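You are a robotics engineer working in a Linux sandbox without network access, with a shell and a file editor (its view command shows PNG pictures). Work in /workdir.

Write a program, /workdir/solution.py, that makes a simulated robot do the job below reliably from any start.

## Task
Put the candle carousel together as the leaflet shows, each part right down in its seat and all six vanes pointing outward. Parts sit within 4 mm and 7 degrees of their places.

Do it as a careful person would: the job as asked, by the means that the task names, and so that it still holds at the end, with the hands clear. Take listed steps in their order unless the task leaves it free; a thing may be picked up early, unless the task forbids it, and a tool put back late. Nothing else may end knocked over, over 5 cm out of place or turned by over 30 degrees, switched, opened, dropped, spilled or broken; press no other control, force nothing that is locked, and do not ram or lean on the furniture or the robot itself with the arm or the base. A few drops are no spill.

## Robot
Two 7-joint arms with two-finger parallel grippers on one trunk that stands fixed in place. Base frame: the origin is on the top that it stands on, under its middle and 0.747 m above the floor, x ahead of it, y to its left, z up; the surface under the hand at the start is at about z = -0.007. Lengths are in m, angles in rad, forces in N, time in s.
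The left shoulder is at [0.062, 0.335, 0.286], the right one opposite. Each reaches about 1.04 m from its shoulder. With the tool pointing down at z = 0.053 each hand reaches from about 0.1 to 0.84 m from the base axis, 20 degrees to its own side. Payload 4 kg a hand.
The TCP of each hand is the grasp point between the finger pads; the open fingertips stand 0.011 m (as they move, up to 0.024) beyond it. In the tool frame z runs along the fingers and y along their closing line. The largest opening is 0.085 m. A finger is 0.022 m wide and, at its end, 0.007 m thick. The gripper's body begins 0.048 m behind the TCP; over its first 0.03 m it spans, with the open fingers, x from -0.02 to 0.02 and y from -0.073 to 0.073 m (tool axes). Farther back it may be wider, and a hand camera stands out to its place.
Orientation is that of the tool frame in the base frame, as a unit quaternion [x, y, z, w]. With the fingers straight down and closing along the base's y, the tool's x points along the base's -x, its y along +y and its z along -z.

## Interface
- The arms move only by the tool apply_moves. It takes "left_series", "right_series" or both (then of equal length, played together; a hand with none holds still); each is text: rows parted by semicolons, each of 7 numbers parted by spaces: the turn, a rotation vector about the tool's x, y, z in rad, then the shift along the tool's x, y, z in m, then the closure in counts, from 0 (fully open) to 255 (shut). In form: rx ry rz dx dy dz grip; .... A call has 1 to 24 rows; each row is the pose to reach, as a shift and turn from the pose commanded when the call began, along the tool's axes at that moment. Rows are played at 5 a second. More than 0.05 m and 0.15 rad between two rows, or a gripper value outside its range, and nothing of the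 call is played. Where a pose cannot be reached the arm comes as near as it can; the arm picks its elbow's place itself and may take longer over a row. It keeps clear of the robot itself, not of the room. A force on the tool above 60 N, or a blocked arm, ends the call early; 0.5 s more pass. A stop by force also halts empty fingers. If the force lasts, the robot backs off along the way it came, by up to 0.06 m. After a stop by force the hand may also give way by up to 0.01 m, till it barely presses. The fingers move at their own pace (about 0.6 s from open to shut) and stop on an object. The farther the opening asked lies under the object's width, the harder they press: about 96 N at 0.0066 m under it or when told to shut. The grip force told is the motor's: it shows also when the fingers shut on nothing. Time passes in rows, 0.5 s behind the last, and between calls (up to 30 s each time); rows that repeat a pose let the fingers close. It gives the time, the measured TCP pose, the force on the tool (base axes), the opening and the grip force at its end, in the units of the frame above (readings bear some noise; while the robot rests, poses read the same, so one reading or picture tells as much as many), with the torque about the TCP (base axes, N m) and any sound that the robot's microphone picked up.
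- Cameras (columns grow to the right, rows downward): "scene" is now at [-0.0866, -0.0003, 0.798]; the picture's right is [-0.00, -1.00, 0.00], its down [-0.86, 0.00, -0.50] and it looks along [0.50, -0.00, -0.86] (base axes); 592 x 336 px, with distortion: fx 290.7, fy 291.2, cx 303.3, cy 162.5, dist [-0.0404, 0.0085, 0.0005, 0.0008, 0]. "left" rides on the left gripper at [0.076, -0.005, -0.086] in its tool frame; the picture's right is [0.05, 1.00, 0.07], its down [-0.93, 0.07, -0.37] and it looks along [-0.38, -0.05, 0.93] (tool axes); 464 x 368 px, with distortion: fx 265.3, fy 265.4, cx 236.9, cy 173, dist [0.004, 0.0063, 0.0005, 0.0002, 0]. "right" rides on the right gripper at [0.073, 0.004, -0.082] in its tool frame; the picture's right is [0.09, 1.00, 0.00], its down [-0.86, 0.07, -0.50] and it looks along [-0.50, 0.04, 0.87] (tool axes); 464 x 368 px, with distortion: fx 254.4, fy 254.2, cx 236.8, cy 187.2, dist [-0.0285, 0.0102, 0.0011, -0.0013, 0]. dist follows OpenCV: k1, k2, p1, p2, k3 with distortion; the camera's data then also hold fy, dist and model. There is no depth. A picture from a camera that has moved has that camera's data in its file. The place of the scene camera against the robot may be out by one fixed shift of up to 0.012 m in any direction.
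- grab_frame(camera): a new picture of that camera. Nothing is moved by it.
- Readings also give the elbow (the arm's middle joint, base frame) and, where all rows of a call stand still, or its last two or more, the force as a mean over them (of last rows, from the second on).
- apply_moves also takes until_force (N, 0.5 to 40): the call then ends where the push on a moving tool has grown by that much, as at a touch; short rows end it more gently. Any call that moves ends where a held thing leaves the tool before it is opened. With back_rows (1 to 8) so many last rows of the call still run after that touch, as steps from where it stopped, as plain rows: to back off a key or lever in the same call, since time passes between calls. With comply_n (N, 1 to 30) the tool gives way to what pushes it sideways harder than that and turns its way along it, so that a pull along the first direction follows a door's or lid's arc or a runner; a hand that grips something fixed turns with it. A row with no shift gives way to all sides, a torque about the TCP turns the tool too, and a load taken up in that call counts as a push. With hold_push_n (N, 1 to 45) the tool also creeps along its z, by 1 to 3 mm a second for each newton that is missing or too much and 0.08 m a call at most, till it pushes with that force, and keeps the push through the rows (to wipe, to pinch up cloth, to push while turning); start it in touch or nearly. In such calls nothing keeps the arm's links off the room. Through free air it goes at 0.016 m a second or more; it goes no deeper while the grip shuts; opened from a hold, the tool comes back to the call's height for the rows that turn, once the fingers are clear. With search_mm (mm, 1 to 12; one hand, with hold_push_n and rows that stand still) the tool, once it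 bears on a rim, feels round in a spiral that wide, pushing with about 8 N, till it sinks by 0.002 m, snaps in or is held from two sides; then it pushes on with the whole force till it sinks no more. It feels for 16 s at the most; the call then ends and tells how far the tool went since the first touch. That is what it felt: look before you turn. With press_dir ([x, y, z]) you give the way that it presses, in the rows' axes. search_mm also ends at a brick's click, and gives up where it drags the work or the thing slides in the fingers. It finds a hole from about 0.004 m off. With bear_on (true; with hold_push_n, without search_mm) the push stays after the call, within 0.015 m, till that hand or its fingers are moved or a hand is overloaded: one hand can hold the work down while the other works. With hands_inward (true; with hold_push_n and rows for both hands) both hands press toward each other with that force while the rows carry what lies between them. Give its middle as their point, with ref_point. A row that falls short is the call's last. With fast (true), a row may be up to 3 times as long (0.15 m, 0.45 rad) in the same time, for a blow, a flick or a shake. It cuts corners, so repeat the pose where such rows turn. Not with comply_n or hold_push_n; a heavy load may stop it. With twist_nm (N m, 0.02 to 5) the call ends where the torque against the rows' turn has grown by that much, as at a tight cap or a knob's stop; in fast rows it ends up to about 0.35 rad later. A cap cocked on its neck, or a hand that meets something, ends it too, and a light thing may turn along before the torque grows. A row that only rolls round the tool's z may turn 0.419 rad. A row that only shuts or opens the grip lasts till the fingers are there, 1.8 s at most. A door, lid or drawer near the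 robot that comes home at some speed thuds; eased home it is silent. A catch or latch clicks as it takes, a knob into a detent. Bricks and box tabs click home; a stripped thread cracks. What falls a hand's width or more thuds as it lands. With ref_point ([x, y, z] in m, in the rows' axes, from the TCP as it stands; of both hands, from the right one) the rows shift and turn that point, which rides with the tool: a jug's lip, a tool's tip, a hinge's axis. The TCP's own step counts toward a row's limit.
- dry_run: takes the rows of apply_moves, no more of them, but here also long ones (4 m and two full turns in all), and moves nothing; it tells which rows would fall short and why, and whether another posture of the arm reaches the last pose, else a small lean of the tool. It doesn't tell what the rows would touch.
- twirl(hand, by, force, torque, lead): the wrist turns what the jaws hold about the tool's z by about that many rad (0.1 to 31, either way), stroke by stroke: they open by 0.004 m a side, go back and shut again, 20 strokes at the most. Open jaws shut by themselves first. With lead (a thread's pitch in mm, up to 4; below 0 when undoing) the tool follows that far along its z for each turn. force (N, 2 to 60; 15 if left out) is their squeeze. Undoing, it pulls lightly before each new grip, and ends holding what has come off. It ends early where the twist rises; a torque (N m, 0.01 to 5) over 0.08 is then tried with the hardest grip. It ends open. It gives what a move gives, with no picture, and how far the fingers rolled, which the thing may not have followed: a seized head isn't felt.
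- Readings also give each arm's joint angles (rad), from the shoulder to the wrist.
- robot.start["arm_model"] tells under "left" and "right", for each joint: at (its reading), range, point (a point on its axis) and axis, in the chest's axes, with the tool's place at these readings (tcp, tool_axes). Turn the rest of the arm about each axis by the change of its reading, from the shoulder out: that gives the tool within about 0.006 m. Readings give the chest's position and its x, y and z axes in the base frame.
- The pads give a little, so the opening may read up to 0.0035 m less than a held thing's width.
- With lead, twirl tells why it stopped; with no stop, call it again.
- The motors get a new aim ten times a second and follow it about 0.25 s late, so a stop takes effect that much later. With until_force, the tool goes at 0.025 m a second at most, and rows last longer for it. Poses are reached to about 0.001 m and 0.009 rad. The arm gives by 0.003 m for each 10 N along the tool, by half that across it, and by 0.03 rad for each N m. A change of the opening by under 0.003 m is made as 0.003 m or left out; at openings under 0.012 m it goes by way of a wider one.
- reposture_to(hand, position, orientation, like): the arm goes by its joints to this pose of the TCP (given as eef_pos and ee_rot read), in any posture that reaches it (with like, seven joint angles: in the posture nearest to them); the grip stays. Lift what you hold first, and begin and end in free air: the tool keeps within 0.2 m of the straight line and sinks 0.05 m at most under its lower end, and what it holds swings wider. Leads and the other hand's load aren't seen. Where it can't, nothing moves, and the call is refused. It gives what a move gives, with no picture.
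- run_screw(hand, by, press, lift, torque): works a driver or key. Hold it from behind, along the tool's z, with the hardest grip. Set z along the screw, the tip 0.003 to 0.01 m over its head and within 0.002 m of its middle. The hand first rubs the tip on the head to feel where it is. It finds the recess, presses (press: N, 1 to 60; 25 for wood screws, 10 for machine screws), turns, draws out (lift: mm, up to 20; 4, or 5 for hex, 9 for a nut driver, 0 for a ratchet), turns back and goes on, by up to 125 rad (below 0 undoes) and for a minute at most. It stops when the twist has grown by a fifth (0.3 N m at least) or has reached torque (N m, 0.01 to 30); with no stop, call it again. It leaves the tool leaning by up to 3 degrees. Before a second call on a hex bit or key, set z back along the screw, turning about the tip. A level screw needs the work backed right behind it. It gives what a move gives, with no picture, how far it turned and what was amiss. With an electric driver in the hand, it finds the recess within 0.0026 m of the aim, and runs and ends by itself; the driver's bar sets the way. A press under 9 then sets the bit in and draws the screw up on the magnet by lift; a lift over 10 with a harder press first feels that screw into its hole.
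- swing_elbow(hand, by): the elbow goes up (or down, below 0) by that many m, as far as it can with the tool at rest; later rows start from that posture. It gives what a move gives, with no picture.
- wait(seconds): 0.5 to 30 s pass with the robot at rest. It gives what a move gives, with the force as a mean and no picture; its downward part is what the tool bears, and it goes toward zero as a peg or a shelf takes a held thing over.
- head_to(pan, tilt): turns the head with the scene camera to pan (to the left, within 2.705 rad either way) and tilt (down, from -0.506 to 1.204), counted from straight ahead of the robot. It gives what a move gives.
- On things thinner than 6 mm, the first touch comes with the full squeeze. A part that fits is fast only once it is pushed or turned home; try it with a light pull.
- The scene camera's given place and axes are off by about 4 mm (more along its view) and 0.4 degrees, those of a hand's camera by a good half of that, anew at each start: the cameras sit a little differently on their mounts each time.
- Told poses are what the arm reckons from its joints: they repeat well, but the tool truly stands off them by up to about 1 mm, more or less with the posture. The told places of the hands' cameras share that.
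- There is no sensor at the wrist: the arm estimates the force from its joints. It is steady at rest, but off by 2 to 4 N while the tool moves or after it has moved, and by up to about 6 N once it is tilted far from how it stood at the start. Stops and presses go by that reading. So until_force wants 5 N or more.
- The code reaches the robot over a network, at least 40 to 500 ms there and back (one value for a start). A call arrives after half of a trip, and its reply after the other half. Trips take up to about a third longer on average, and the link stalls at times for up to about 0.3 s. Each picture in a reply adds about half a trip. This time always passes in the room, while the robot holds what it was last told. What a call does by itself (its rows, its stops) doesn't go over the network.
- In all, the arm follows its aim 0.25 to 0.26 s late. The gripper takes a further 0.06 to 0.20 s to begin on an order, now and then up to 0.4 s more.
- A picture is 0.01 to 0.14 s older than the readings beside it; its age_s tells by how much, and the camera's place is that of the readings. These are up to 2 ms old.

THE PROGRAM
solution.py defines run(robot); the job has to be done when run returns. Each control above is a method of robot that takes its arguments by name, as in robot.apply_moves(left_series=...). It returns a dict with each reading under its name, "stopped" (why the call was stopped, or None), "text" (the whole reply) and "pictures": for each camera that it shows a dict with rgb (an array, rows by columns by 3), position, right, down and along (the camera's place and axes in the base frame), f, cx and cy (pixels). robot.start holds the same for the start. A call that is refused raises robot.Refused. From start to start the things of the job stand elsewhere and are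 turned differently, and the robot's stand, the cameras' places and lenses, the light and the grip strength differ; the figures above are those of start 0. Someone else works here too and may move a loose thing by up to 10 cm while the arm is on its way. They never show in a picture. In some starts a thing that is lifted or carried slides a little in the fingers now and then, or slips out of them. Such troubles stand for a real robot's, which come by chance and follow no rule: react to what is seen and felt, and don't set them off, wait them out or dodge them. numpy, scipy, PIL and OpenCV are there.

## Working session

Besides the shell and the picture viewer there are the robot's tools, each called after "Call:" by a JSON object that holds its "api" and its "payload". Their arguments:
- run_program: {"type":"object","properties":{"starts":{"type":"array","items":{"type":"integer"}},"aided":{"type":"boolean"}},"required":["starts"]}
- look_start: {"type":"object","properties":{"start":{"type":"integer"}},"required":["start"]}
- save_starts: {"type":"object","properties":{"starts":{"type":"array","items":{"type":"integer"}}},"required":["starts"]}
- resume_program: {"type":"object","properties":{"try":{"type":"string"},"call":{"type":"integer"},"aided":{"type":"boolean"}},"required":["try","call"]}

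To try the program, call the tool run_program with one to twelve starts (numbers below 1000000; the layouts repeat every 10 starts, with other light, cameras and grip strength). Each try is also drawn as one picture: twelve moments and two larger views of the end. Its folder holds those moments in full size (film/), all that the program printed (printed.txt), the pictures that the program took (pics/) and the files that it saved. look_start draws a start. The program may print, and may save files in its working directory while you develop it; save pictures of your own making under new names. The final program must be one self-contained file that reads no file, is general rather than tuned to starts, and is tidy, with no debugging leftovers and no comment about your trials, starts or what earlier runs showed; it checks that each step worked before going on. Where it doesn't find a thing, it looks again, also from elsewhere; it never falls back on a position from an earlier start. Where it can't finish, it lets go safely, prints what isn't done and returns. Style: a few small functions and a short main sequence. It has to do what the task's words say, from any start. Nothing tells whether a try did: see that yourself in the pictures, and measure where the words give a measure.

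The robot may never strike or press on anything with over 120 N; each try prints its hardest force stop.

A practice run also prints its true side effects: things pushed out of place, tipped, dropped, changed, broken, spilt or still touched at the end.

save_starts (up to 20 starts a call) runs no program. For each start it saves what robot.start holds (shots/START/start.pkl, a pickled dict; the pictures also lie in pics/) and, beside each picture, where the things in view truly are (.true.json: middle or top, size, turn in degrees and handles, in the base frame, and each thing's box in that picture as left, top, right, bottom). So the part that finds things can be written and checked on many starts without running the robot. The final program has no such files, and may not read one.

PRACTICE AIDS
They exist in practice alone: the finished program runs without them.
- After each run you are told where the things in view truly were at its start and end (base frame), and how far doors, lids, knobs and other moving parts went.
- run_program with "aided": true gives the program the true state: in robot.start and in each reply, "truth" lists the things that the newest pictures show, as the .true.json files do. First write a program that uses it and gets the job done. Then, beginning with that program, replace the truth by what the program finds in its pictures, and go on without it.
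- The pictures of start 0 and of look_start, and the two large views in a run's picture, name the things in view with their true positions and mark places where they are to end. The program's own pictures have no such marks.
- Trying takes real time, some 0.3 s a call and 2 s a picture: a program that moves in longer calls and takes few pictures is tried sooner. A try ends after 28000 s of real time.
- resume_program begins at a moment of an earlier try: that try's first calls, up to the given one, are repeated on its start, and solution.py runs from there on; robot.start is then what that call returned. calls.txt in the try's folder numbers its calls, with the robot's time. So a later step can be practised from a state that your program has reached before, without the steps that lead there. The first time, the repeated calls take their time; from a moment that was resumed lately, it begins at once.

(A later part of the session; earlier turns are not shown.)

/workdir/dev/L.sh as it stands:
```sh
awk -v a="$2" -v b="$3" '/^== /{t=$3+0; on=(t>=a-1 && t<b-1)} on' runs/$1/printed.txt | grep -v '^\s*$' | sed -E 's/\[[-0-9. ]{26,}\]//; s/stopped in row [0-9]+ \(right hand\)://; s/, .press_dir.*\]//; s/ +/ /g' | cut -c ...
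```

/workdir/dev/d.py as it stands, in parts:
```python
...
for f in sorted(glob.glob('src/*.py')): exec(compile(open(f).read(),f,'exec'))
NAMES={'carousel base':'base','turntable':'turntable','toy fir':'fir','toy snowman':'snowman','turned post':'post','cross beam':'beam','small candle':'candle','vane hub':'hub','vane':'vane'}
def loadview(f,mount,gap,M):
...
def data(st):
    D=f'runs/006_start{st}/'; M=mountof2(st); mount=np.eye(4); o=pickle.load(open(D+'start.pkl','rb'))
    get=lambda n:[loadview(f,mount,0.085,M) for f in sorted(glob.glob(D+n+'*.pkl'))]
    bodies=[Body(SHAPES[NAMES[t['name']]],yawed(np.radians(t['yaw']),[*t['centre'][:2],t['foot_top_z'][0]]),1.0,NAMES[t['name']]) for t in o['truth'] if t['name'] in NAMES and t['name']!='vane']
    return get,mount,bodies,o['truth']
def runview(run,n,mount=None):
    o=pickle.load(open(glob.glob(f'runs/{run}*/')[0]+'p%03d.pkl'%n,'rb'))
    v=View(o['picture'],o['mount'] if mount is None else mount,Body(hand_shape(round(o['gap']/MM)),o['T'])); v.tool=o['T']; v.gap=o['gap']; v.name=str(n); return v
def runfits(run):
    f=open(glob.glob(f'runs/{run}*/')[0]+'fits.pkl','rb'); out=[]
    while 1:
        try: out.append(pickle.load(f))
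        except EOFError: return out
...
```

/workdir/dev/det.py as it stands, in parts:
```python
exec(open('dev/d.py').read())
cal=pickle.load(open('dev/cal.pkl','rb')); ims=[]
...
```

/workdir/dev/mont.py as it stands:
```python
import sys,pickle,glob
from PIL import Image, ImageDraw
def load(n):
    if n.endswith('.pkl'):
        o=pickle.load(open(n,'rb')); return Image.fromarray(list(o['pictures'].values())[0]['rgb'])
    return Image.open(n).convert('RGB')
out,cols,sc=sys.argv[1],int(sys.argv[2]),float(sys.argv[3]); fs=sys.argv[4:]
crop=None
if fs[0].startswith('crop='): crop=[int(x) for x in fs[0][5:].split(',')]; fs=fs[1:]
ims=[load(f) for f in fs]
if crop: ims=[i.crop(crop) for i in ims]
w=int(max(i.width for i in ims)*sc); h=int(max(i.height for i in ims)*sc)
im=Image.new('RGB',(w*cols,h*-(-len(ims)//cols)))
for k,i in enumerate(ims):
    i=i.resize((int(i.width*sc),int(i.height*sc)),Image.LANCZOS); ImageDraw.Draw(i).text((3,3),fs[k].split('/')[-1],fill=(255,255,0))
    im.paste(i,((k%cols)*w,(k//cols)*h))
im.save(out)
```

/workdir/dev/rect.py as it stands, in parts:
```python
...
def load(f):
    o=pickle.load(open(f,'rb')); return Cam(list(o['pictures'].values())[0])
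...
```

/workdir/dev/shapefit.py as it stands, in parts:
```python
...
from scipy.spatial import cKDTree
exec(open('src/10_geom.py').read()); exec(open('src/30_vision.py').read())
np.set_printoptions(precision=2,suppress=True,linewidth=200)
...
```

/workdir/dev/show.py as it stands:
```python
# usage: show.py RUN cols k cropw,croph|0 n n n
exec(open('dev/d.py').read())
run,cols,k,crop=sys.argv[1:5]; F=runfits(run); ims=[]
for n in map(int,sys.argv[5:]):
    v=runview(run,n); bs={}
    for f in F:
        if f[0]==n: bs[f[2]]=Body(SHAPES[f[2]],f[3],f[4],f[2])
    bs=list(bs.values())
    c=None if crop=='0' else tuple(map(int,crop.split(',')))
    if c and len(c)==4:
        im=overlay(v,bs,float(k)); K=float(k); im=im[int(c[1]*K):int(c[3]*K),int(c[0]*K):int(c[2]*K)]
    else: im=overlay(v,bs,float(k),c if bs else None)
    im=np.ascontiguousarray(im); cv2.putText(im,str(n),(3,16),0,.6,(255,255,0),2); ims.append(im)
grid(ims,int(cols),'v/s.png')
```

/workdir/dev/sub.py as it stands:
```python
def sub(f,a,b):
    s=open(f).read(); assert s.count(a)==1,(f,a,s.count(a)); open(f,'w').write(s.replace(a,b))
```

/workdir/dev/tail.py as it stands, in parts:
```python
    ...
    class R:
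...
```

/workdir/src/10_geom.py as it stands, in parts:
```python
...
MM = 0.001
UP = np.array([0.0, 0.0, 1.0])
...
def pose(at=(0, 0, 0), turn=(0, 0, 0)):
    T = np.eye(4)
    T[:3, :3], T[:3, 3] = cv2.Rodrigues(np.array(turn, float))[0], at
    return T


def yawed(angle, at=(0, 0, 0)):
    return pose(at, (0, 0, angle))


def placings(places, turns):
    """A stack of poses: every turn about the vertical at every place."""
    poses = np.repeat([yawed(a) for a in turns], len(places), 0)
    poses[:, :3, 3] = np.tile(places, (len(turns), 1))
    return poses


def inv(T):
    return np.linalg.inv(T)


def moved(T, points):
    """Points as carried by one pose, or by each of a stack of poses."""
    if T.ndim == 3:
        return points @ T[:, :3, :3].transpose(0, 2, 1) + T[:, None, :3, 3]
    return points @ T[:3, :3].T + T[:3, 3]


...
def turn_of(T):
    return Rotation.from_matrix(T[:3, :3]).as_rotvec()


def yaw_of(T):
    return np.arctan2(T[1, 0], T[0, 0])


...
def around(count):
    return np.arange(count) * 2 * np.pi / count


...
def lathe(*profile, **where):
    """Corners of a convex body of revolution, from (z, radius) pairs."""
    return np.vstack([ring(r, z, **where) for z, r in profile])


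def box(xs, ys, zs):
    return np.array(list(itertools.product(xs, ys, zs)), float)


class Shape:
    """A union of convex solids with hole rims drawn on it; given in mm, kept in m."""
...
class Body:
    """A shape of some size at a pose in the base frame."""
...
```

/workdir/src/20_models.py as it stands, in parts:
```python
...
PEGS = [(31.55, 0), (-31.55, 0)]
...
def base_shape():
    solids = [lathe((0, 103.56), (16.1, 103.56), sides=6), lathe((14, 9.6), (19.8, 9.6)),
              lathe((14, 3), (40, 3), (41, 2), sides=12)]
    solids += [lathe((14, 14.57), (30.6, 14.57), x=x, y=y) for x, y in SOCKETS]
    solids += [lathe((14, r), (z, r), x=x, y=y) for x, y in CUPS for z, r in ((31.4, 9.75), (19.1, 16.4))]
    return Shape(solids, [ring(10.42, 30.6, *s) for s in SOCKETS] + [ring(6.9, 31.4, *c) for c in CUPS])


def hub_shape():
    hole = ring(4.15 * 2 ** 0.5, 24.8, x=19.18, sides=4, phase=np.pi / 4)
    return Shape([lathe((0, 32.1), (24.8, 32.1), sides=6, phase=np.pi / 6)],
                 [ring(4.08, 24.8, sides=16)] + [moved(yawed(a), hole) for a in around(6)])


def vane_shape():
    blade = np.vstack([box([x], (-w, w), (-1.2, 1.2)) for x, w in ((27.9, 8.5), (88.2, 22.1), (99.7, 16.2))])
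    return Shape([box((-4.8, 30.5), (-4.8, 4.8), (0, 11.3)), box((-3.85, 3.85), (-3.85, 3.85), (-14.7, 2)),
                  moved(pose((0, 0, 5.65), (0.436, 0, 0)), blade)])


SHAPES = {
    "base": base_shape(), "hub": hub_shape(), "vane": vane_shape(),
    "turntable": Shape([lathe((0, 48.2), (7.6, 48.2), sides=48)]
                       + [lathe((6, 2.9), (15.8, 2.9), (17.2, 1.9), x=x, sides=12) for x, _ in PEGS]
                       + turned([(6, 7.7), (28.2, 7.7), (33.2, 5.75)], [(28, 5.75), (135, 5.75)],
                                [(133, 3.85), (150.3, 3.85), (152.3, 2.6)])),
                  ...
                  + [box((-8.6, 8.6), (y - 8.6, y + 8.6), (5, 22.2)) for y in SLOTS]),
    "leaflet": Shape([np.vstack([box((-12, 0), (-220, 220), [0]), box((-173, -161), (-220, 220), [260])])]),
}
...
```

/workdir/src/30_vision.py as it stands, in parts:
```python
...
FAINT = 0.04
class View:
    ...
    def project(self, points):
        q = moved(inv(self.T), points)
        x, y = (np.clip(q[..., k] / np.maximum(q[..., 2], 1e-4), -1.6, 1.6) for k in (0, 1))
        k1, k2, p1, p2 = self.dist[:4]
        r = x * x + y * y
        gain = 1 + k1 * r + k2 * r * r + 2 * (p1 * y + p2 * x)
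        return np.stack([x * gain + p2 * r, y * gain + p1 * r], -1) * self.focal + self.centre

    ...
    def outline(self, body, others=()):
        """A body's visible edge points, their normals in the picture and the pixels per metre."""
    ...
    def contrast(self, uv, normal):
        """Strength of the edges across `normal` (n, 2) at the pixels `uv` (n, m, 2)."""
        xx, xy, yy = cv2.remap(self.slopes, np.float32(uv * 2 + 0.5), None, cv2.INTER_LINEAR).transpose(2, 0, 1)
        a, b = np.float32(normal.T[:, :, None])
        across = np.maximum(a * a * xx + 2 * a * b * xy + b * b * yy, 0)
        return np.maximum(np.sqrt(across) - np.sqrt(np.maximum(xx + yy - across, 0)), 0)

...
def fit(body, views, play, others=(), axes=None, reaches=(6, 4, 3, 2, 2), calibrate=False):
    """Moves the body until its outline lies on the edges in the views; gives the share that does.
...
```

```bash
cd /workdir && bash dev/L.sh 009_start33 708 721; bash dev/L.sh 009_start33 721 840 | grep -E "gap 0|approach|plan|found hub"; grep -h "plan vane" runs/009_start3[38]/printed.txt; bash dev/L.sh 009_start38 381 499 200| grep -vE "in hand|SEARCH" | sed -n '2p;13,36p'
```

```text
== hub 707.5
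 plan hub [0. 0. 0.14]
 mv t=709 [ 408. -133. 245.] e [-1.3 -0.5 -4.1] [-0.3 0.3 -0. ] F [0.8, -0.4, -0.9] gap 85.3 
 mv t=713 [ 586. -161. 249.] e [ 0.4 -0.3 0.5] [ 0. 0.1 -0.3] F [1.1, 0.7, 0.2] gap 85.3 swing 
 p128 approach hub q 0.17 0.60 [-0.6 -0.3 -0.1] [0. 0. 0.1]
 mv t=715 [ 585. -161. 67.] e [-0.2 -0.4 -0.1] [0. 0.1 0.1] F [-0.3, -0.9, 0.2] gap 73.9 
 p129 approach hub q 0.16 0.58 [-0.4 -0.3 -0.4] [ 0. -0. -1.3]
 mv t=716 [ 585. -161. 58.] e [ 0.5 -0.2 0.9] [-0. -0. -0.1] F [-0.8, -0.6, 1.3] gap 73.9 
 mv t=718 [ 584. -161. 20.] e [-0.3 -0. 0.3] [ 0. 0.1 -0.1] F [0.2, -0.5, 0.9] gap 73.9 {'until_force': 6} 
 mv t=720 [ 584. -161. 20.] e [-0.4 -0. 0.6] [-0. -0. -0.1] F [0.4, -0.4, 1.0] gap 64.7 
 gap 0.0647 0.0573
 mv t=721 [ 584. -161. 20.] e [-0.4 -0. 0.6] [-0. -0. -0.1] F [0.4, -0.4, 0.9] gap 76.8 
hub: the fingers did not get the hub
found hub [ 586. -160. -4.][0.66 0.19]
 plan hub [0. 0. 0.15]
 p137 approach hub q 0.19 0.61 [-0.3 -0.8 0.1] [ 0. -0. -1.]
 p138 approach hub q 0.16 0.55 [-0.1 -0.1 0.5] [ 0. -0. -0.]
 gap 0.0655 0.0573
found hub [ 587. -161. -3.][0.66 0.6 ]
 plan hub [0. 0. 0.14]
 p146 approach hub q 0.80 0.61 [-1.4 -1.1 -0.1] [-0. -0. 0.6]
 p147 approach hub q 0.81 0.67 [-0.4 0. -0.4] [-0. -0. -0.]
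 gap 0.0577 0.0573
  plan vane [0.  0.2 1.2]
  plan vane [0.   0.19 3.93]
  plan vane [ 0.    0.19 55.72]
  plan vane [ 0.    0.09 55.7 ]
  plan vane [ 0.    0.49 55.7 ]
  plan vane [ 0.    0.09 55.72]
  plan vane [ 0.    0.2  55.72]
  plan vane [0.   0.21 0.01]
  plan vane [0.   0.2  0.13]
  plan vane [0.   0.1  1.33]
  plan vane [ 1.75  0.18 55.71]
  plan vane [ 1.75  0.18 55.71]
  plan vane [ 1.75  0.08 55.71]
  plan vane [ 1.75  0.18 55.71]
  plan vane [ 1.75  0.18 55.71]
 plan post [0. 0. 0.]
 mv t=401 [ 465. -152. 296.] e [-0.6 -0.4 -0.3] [-0.3 -0.1 0.1] F [0.4, 0.3, -1.8] gap 17.9 swing 
 mv t=402 [ 465. -153. 147.] e [-0.1 -0.7 -0.5] [-0.1 -0.2 0.1] F [-0.2, -0.4, -1.1] gap 17.9 
 SLID
 p75 carrier base q 0.63 0.63 [-0.1 0.4 -0.1] [ 0. -0. -0.1]
 mv t=404 [ 463. -153. 120.] e [-0.6 -0.3 -0.2] [ 0.1 -0. 0.2] F [0.2, 0.6, -0.5] gap 17.9 
 SLID
 p76 carrier base q 0.58 0.58 [ 0. -0.3 -0.2] [-0. -0. 0.1]
 mv t=406 [ 463. -153. 120.] e [-0.1 -0.1 0.3] [ 0. -0.2 0.1] F [-0.1, 0.4, -0.6] gap 17.9 
 mv t=407 [ 464. -153. 106.] e [ 0.3 0. 11.8] [ 0.1 -0.3 0.1] F [1.1, 0.5, -0.5] gap 17.9 {'until_force': 7} the force on the tool changed by as much as was asked; the commanded pose now lies on the r
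 PUSH post 1 [0.3 0. 5.8]
 mv t=425 [ 461. -153. 106.] e [-2.1 0. -0.9] [-0.3 -0.5 -1.1] F [1.8, -1.6, 5.0] gap 17.9 {'hold_push_n': 12, 'search_mm': 3} 
 mv TEXT ["right joints allow a turn about the tool's z of: [4.189, -4.014]", 'the right tool went since the first touch: [-0.0021, -0.0002, -0.0006]']
 PUSH post 1 [-1.8 0. 4.9]
 PUSH post 1 [-1.8 0. 4.9]
 mv t=426 [ 458. -152. 114.] e [-2.9 0.2 -5. ] [0.2 0.7 0.8] F [1.3, -1.9, -0.9] gap 17.9 
 SLID
 p78 carrier base q 0.53 0.53 [-1.6 0.9 0.5] [ 0. -0. -0.8]
 mv t=428 [ 459. -153. 115.] e [-0.8 0.4 -3.2] [0.2 0.2 1.1] F [3.2, -2.3, -0.9] gap 17.9 
 mv t=430 [ 458. -152. 106.] e [-1.3 0.7 12.2] [0.1 0.6 1.1] F [2.6, -0.8, -1.9] gap 17.9 {'until_force': 7} the force on the tool changed by as much as was asked; the commanded pose now lies on the r
 PUSH post 2 [-1.3 0.7 6.2]
 mv t=447 [ 458. -154. 105.] e [-0.2 -2.1 -0.5] [ 0.8 -0. -1.2] F [2.8, 2.1, 3.7] gap 17.9 {'hold_push_n': 12, 'search_mm': 3} 
 mv TEXT ["right joints allow a turn about the tool's z of: [4.189, -4.014]", 'the right tool went since the first touch: [0.0, -0.002, -0.0004]']
 PUSH post 2 [-1.5 -1.4 5.7]
 PUSH post 2 [-1.5 -1.4 5.7]
```

```bash
cd /workdir && python dev/show.py 009_start38 4 2 160,110,330,368 73 74 76 77 31 33 34 35
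```

```text
(no output)
```

View /workdir/v/s.png

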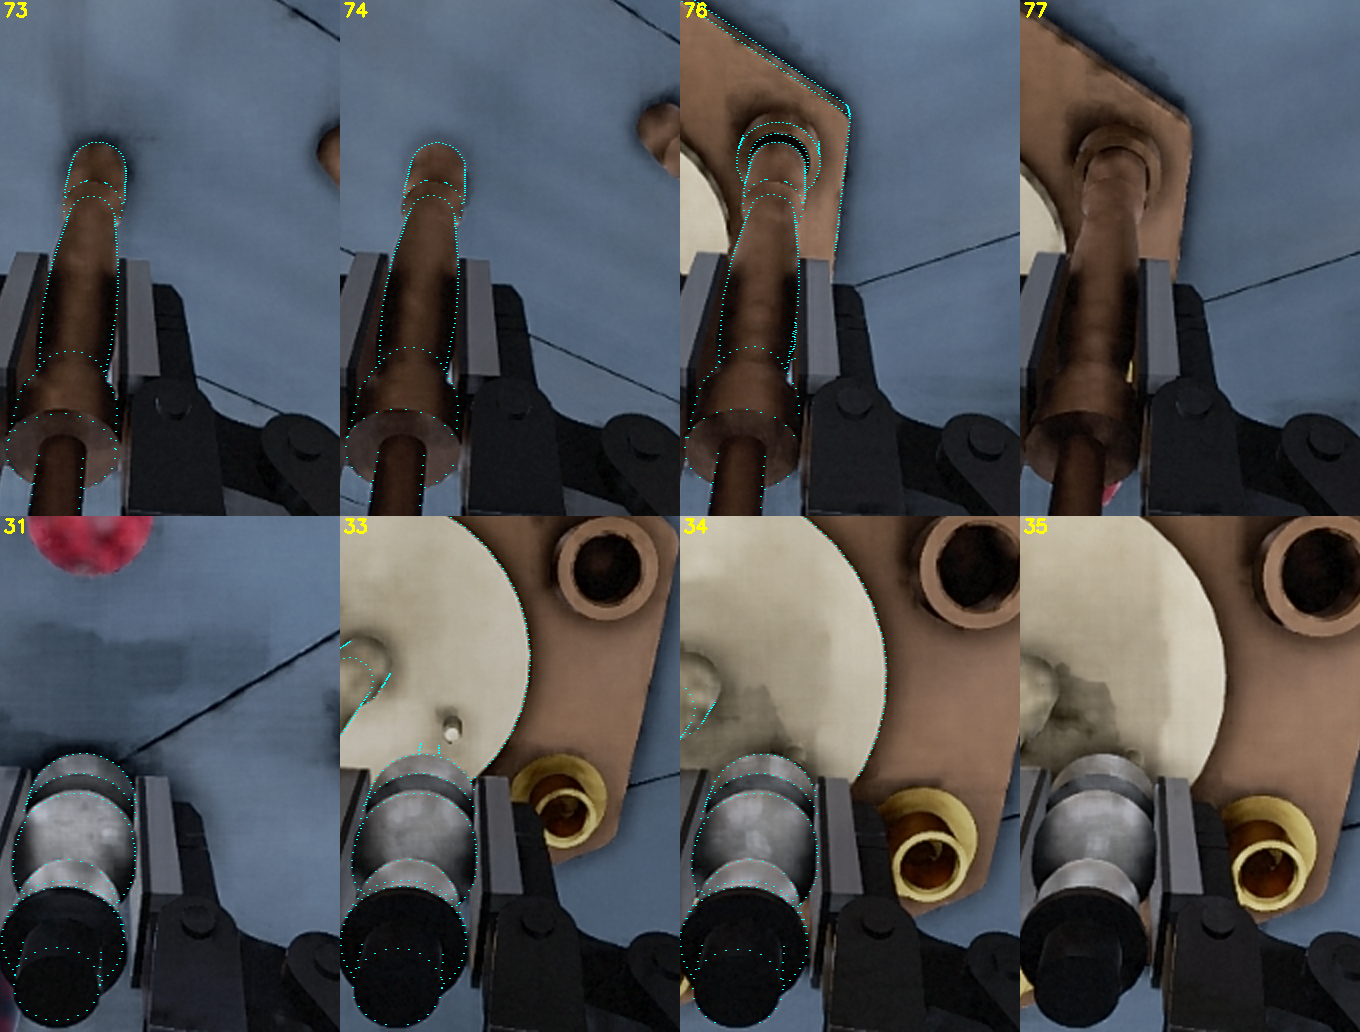

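```bash
cd /workdir && cat > dev/yaws.py <<'E'
exec(open('dev/d.py').read())
for d in sorted(glob.glob(f'runs/{sys.argv[1]}*/')):
    if not os.path.exists(d+'fits.pkl'): continue
    run=d[5:-1]; F=runfits(run); print('\n#',run,end=''); name=sys.argv[2]; per={'turntable':180,'hub':60}[name]; off={'turntable':90,'hub':0}[name]
    for f in [f for f in F if f[1]=='carrier' and f[2]==name][:int(sys.argv[3])]:
        o=pickle.load(open(d+'p%03d.pkl'%f[0],'rb')); t=[t for t in o['truth'] if NAMES.get(t['name'])==name]
        if t: t=t[0]; print(f" p{f[0]}:{t['yaw']:.0f}({(np.degrees(yaw_of(f[3]))+off-t['yaw']+per/2)%per-per/2:+.0f})t{t['tilt']}",end='')
E
python dev/yaws.py 009 turntable 7; python dev/yaws.py 009_start37 hub 30; python - <<'E'
exec(open('dev/d.py').read())
# seat heights from truth
for run,n in (('009_start37',150),('009_start33',175),('009_start38',75)):
    d=f'runs/{run}/'; T=[t for k in range(n-12,n+1) for t in pickle.load(open(d+'p%03d.pkl'%k,'rb'))['truth']]; s=runfits(run)[0][4]
    z0=[t for t in T if t['name']=='carousel base'][0]['foot_top_z'][0]
    print('\n',run,s,sorted({(t['name'][-6:],round((t['foot_top_z'][0]-z0)/MM/s,1),t['tilt']) for t in T if t['foot_top_z'][0]-z0>.012 and t['name']!='vane'}).__repr__().replace('np.float64',''))
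E
```

```text
# 009_start33 p42:30(+1)t0 p47:30(+1)t0 p48:30(+0)t0 p50:29(+1)t0 p55:29(+1)t0 p56:29(+1)t0 p150:15(+12)t0
# 009_start35 p20:-20(-2)t0 p34:-20(+3)t0 p42:-20(+6)t0 p50:-20(+68)t0
# 009_start36 p20:-45(-1)t0 p25:-45(-0)t0 p26:-45(+0)t1 p27:-44(-0)t0 p28:-44(-0)t1 p29:-44(+0)t1 p31:-44(+1)t0
# 009_start37 p20:178(-1)t0 p25:178(-0)t0 p26:178(-0)t0 p28:178(+0)t0 p33:178(+0)t0 p34:178(+0)t0 p98:175(+2)t0
# 009_start38 p20:0(+0)t0 p25:0(+0)t0 p26:0(+0)t0 p28:0(-17)t0 p33:0(-18)t0 p34:0(-17)t0 p111:-5(-19)t2
# 009_start37 p101:178(-1)t1 p106:178(-1)t1 p107:178(-1)t1 p109:177(-0)t1 p114:177(-0)t1 p115:177(-0)t1 p117:177(-1)t0 p122:177(-1)t0 p123:177(-1)t0 p125:176(-0)t1 p130:176(+0)t1 p131:176(+0)t1 p133:176(-1)t1 p138:176(-1)t1 p139:176(-1)t1 p141:176(-1)t1 p146:176(-1)t1 p147:176(-1)t1 p149:175(-1)t1
 009_start37 0.9862308980113667 [('candle', (19.3), 0), ('d post', (17.2), 0), ('ne hub', (152.1), 1), ('ne hub', (153.1), 1), ('nowman', (27.4), 0), ('ntable', (20.3), 0), ('oy fir', (27.4), 0), ('s beam', (129.8), 0)]

 009_start33 1.0305783293295978 [('candle', (19.4), 0), ('d post', (17.5), 0), ('ne hub', (152.3), 1), ('ne hub', (153.3), 0), ('ne hub', (153.3), 1), ('nowman', (27.2), 0), ('nowman', (28.1), 0), ('ntable', (20.4), 0), ('oy fir', (27.2), 0), ('oy fir', (28.1), 0), ('s beam', (130.0), 0)]

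 009_start38 1.0158008463870116 [('candle', (19.7), 0), ('candle', (19.7), 2), ('candle', (24.6), 0), ('candle', (36.4), 0), ('candle', (62.0), 0), ('d post', (25.6), 0), ('d post', (58.1), 0), ('nowman', (28.5), 0), ('ntable', (20.7), 0), ('oy fir', (28.5), 0)]
```

```bash
cd /workdir && bash dev/L.sh 009_start33 593 708 200| grep -E "PUSH|TEXT|carrier|SLID" | sed 's/"right joints allow[^"]*",//' | uniq; python dev/show.py 009_start33 4 2 150,90,320,368 117 118 119 123
```

```text
 p117 carrier base q 0.18 0.18 [ 0.4 0.5 -1.2] [-0. 0. -0.8]
 p118 carrier base q 0.18 0.18 [0.6 0.2 0.1] [-0. 0. -0.5]
 PUSH beam 1 [ 0.3 0.1 25.5]
 mv TEXT [ 'the right tool went since the first touch: [-0.0014, 0.0018, 0.0001]']
 PUSH beam 1 [ 0.1 2.7 25.4]
 SLID
 p120 carrier base q 0.23 0.23 [ 1.2 1.1 -1. ] [-0. 0. -0.5]
 PUSH beam 2 [-1.3 0. 26.1]
 mv TEXT [ 'the right tool went since the first touch: [-0.0013, 0.0023, 0.0002]']
 PUSH beam 2 [-2. 2.9 26.1]
 p122 carrier base q 0.28 0.28 [ 1.2 -0.3 0.1] [-0. -0. -0.7]
 PUSH beam 3 [-1.9 -0.1 14.4]
 mv TEXT [ 'the right tool went since the first touch: [0.003, 0.0001, -0.0023]']
 PUSH beam 3 [2.5 0.6 9.5]
 SLID
 p124 carrier base q 0.57 0.57 [ 1.4 -0.7 1.2] [-0. -0. -1.2]
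 PUSH beam 4 [-2.7 1.7 13.6]
 mv TEXT [ 'the right tool went since the first touch: [0.0021, -0.0004, -0.0037]']
 PUSH beam 4 [0.5 1.1 7.7]
```

View /workdir/v/s.png

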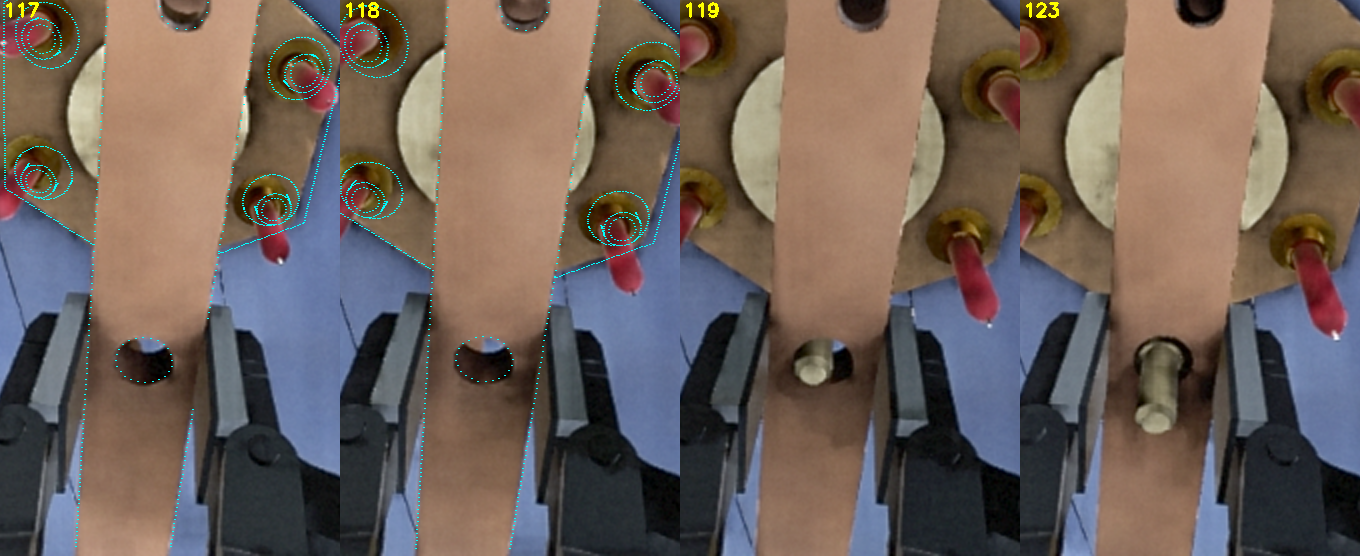

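```bash
cd /workdir && for r in "33 297 347" "36 184 227" "37 176 220"; do set -- $r; bash dev/L.sh 009_start$1 $2 $3 200| grep -E "plan|PUSH|TEXT|carrier|SLID|in hand" | sed 's/"right joints allow[^"]*",//' | awk '!/in hand/ || n++==0'; done; python dev/show.py 009_start36 4 3 180,150,290,290 34 36 38 39; cp v/s.png v/s1.png;  python dev/show.py 009_start37 4 3 180,150,290,290 31 33 35 36; python dev/mont.py v/s2.png 1 1 v/s1.png v/s.png
```

```text
 plan snowman [1.05 0.4 0.41]
 p53 in hand snowman q 0.28 0.00 [ 1. 0. -0.8] [ 0.2 0.5 -0.4]
 p55 carrier turntable q 0.81 0.81 [ 0.8 -1. 0.5] [-0.2 0.5 0.3]
 p56 carrier turntable q 0.84 0.84 [-0.1 0.1 0.5] [ 0.2 -0. -0.1]
 PUSH snowman 1 [-0.3 0.6 7.3]
 mv TEXT [ 'the right tool went since the first touch: [0.0018, 0.0019, -0.0006]']
 PUSH snowman 1 [ 1.2 2.9 -0.4]
 plan snowman [1.05 0.1 1.2 ]
 p34 in hand snowman q 0.31 0.00 [ 0.7 0.2 -0.3] [-0.3 -0.2 0.3]
 p36 carrier turntable q 0.78 0.78 [0.5 0.5 0.5] [ 0. -0.1 -1.2]
 p37 carrier turntable q 0.76 0.76 [-0.5 -0.4 -0.2] [-0.1 0. -0.2]
 PUSH snowman 1 [ 0.4 -0.2 9.2]
 mv TEXT [ 'the right tool went since the first touch: [-0.0022, 0.0, -0.0095]', ' it sank and bears again, or is held from two sides
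 PUSH snowman 1 [-2.3 -0.6 -1.2]
 plan snowman [1.05 0. 0.4 ]
 p31 in hand snowman q 0.33 0.00 [ 0.5 -0. -0.1] [ 0. -0.2 -0. ]
 p33 carrier turntable q 0.79 0.79 [0.2 0.6 0.6] [ 0.1 0.3 -0.1]
 p34 carrier turntable q 0.76 0.76 [-0.2 -0.1 -0.2] [-0. 0.1 -0.1]
 PUSH snowman 1 [ 0.2 -0.4 9.5]
 mv TEXT [ 'the right tool went since the first touch: [-0.0017, -0.0018, -0.0086]', ' it sank and bears again, or is held from two s
 PUSH snowman 1 [-1.4 -2.5 0.2]
```

View /workdir/v/s2.png

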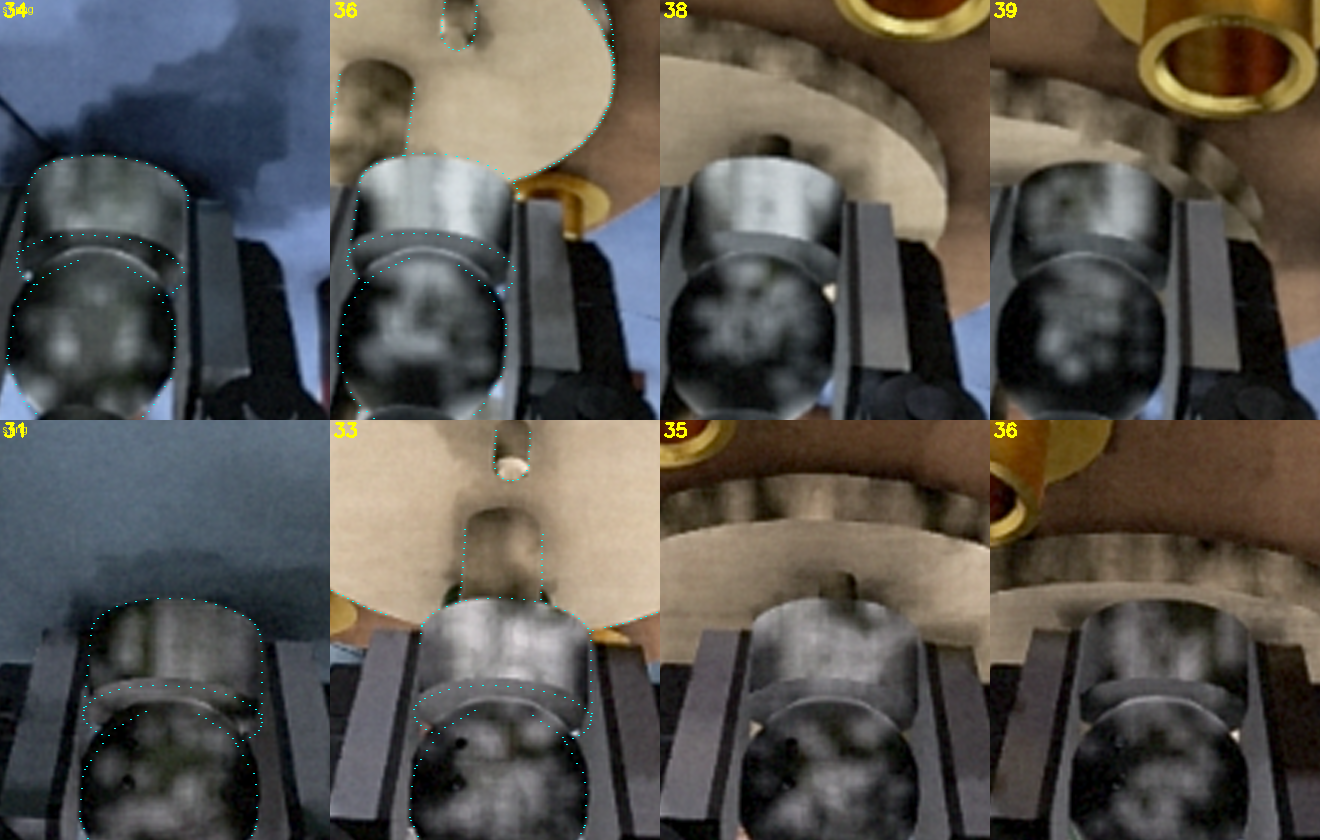

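```bash
cd /workdir && python - <<'E'
exec(open('dev/sub.py').read())
sub('src/20_models.py','box((-12, 0), (-220, 220), [0]), box((-173, -161), (-220, 220), [260])','box((-12, 0), (-210, 210), [0]), box((-160, -148), (-210, 210), [255])')
sub('src/20_models.py','''SHAPES = {
    "base": base_shape(), "hub": hub_shape(), "vane": vane_shape(),
    "turntable": Shape([lathe((0, 48.2), (7.6, 48.2), sides=48)]
                       + [lathe((6, 2.9), (15.8, 2.9), (17.2, 1.9), x=x, sides=12) for x, _ in PEGS]
''','''PEG_SOLIDS = [lathe((7.5, 2.9), (15.8, 2.9), (17.2, 1.9), x=x, sides=12) for x, _ in PEGS]
SHAPES = {
    "base": base_shape(), "hub": hub_shape(), "vane": vane_shape(), "pegs": Shape(PEG_SOLIDS),
    "turntable": Shape([lathe((0, 48.2), (7.6, 48.2), sides=48)] + PEG_SOLIDS
''')
open('src/30_vision.py','a').write('''

NUDGES = placings(box(range(-10, 11), range(-10, 11), [0]) * MM, np.radians(range(-12, 13)))


def nudge(body, view, axes, others=()):
    """Jumps to the best of all poses nearby, shifting in the plane of `axes` and turning about its z."""
    points, normal, _ = (a[::1 + len(a) // 150] for a in view.outline(body, others))
    if len(points):
        jumps = axes @ NUDGES @ inv(axes)
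        edge = view.contrast(view.project(moved(jumps, points)).swapaxes(0, 1), normal) ** 2
        body.T = jumps[(edge / (edge + FAINT ** 2)).sum(0).argmax()] @ body.T
''')
E
cat > /tmp/a.py <<'E'
exec(open('dev/d.py').read())
from collections import defaultdict
rng=np.random.default_rng(0); R=defaultdict(list)
for run in sys.argv[1:]:
    F=runfits(run); ref=None; seen=set()
    for f in F:
        if f[1]=='approach': ref=None
        if f[1]!='in hand' or f[0] in seen: continue
        seen.add(f[0])
        if ref is not None and f[0]>n0+3: continue
        v=runview(run,f[0])
        if ref is None: ref=inv(v.tool)@f[3]; n0=f[0]; continue
        axes=v.tool@pose(UP*.005,(np.pi/2,0,0)); T0=v.tool@ref; sh=SHAPES[f[2]]
        def dist(T): return np.linalg.norm((T-T0)[:3,3])/MM, np.degrees(np.linalg.norm(turn_of(inv(T0)@T)))
        a=Body(sh,T0,f[4]); s0=fit(a,[v],(.5,.5,.3,0,0,.5),axes=axes,reaches=(2,2))
        b=Body(sh,axes@yawed(rng.uniform(-.15,.15),np.r_[rng.uniform(-7,7,2)*MM,0])@inv(axes)@T0,f[4]); s2=fit(Body(sh,b.T,f[4]),[v],(.5,.5,.3,0,0,.5),axes=axes,reaches=(2,2))
        t=time.time(); nudge(b,v,axes); s1=fit(b,[v],(.5,.5,.3,0,0,.5),axes=axes,reaches=(2,2))
        R[f[2]].append((s0,s1/s0,s1/s2,*dist(b.T),time.time()-t))
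for n,a in R.items():
    a=np.array(a); print(n,len(a),'s0',np.percentile(a[:,0],[0,50]),'false ratio',np.percentile(a[:,1],[50,100]),'true ratio',np.percentile(a[:,2],[0,10,50]),'err',np.percentile(a[:,3],[50,90,100]).round(1),np.percentile(a[:,4],[50,90,100]).round(1),a[:,5].mean().round(2))
E
cat > /tmp/b.py <<'E'
exec(open('dev/d.py').read())
for run in sys.argv[1:]:
    for f in [f for f in runfits(run) if f[2]=='turntable' and f[1] in('carrier','approach')][:6]:
        v=runview(run,f[0]); t=[t for t in pickle.load(open(f'runs/{run}/p%03d.pkl'%f[0],'rb'))['truth'] if t['name']=='turntable'][0]
        S=np.array([fit(Body(SHAPES['pegs'],f[3]@yawed(a),f[4]),[v],(0,0,0,0,0,2),[Body(SHAPES['turntable'],f[3]@yawed(a),f[4])],reaches=(2,2)) for a in around(120)[:60]]); k=S.argmax()
        print(f"p{f[0]} {(np.degrees(yaw_of(f[3]))+3*k-t['yaw'])%180-90:+.0f} {S[k]:.2f}/{np.roll(S,-k)[6:-5].max():.2f}",end=' | ')
    print()
E
export OMP_NUM_THREADS=1 OPENBLAS_NUM_THREADS=1; python /tmp/a.py 009_start3{3,6,7,8} & python /tmp/b.py 009_start3{3,5,6,7,8} > /tmp/o1; wait; cat /tmp/o1
```

```text
turntable 12 s0 [0.28 0.49] false ratio [1.01 1.06] true ratio [1.24 1.8  3.22] err [0.6 1.2 1.6] [0.2 1.3 1.7] 0.14
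fir 12 s0 [0.27 0.34] false ratio [1.02 1.21] true ratio [1.63 1.73 4.25] err [0.8 1.5 3.1] [1.3 2.7 3.5] 0.1
snowman 12 s0 [0.18 0.26] false ratio [1.2  1.57] true ratio [1.46 1.53 1.96] err [3.2 5.3 5.7] [1.8 5.4 7.3] 0.1
candle 48 s0 [0.19 0.36] false ratio [1.24 2.25] true ratio [1.02 1.09 1.55] err [ 3.4  7.3 10.6] [ 2.4  6.2 10.4] 0.11
post 24 s0 [0.23 0.32] false ratio [1.08 1.56] true ratio [1.2  1.56 1.97] err [3.3 6.8 7.1] [1.2 2.4 3.9] 0.12
beam 12 s0 [0.24 0.51] false ratio [0.93 1.4 ] true ratio [1.31 1.38 2.33] err [0.9 2.2 2.3] [0.6 1.4 1.9] 0.13
hub 12 s0 [0.47 0.55] false ratio [1.05 1.14] true ratio [2.42 4.8  7.64] err [0.5 0.8 1.1] [0.1 0.3 0.3] 0.11
vane 39 s0 [0.14 0.44] false ratio [1.01 2.59] true ratio [0.94 1.22 1.71] err [2.  5.6 8.6] [ 1.   7.4 19.8] 0.1
p35 +4 0.41/0.08 | p36 -1 0.39/0.26 | p42 +1 0.52/0.17 | p47 +1 0.69/0.12 | p48 +0 0.51/0.23 | p50 -2 0.29/0.22 | 
p13 -0 0.50/0.06 | p14 -0 0.47/0.20 | p20 -2 0.50/0.17 | p34 -9 0.18/0.13 | p42 -78 0.18/0.17 | p50 -85 0.19/0.16 | 
p13 +3 0.42/0.29 | p14 -0 0.33/0.27 | p20 -1 0.50/0.09 | p25 -0 0.50/0.10 | p26 +0 0.43/0.21 | p27 +18 0.18/0.17 | 
p13 -5 0.48/0.19 | p14 -3 0.29/0.15 | p20 -4 0.49/0.19 | p25 -0 0.79/0.11 | p26 -0 0.37/0.17 | p28 +0 0.36/0.25 | 
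p13 -1 0.53/0.32 | p14 -1 0.45/0.20 | p20 +0 0.69/0.13 | p25 +0 0.70/0.07 | p26 +0 0.25/0.17 | p28 -23 0.33/0.30 | 
```

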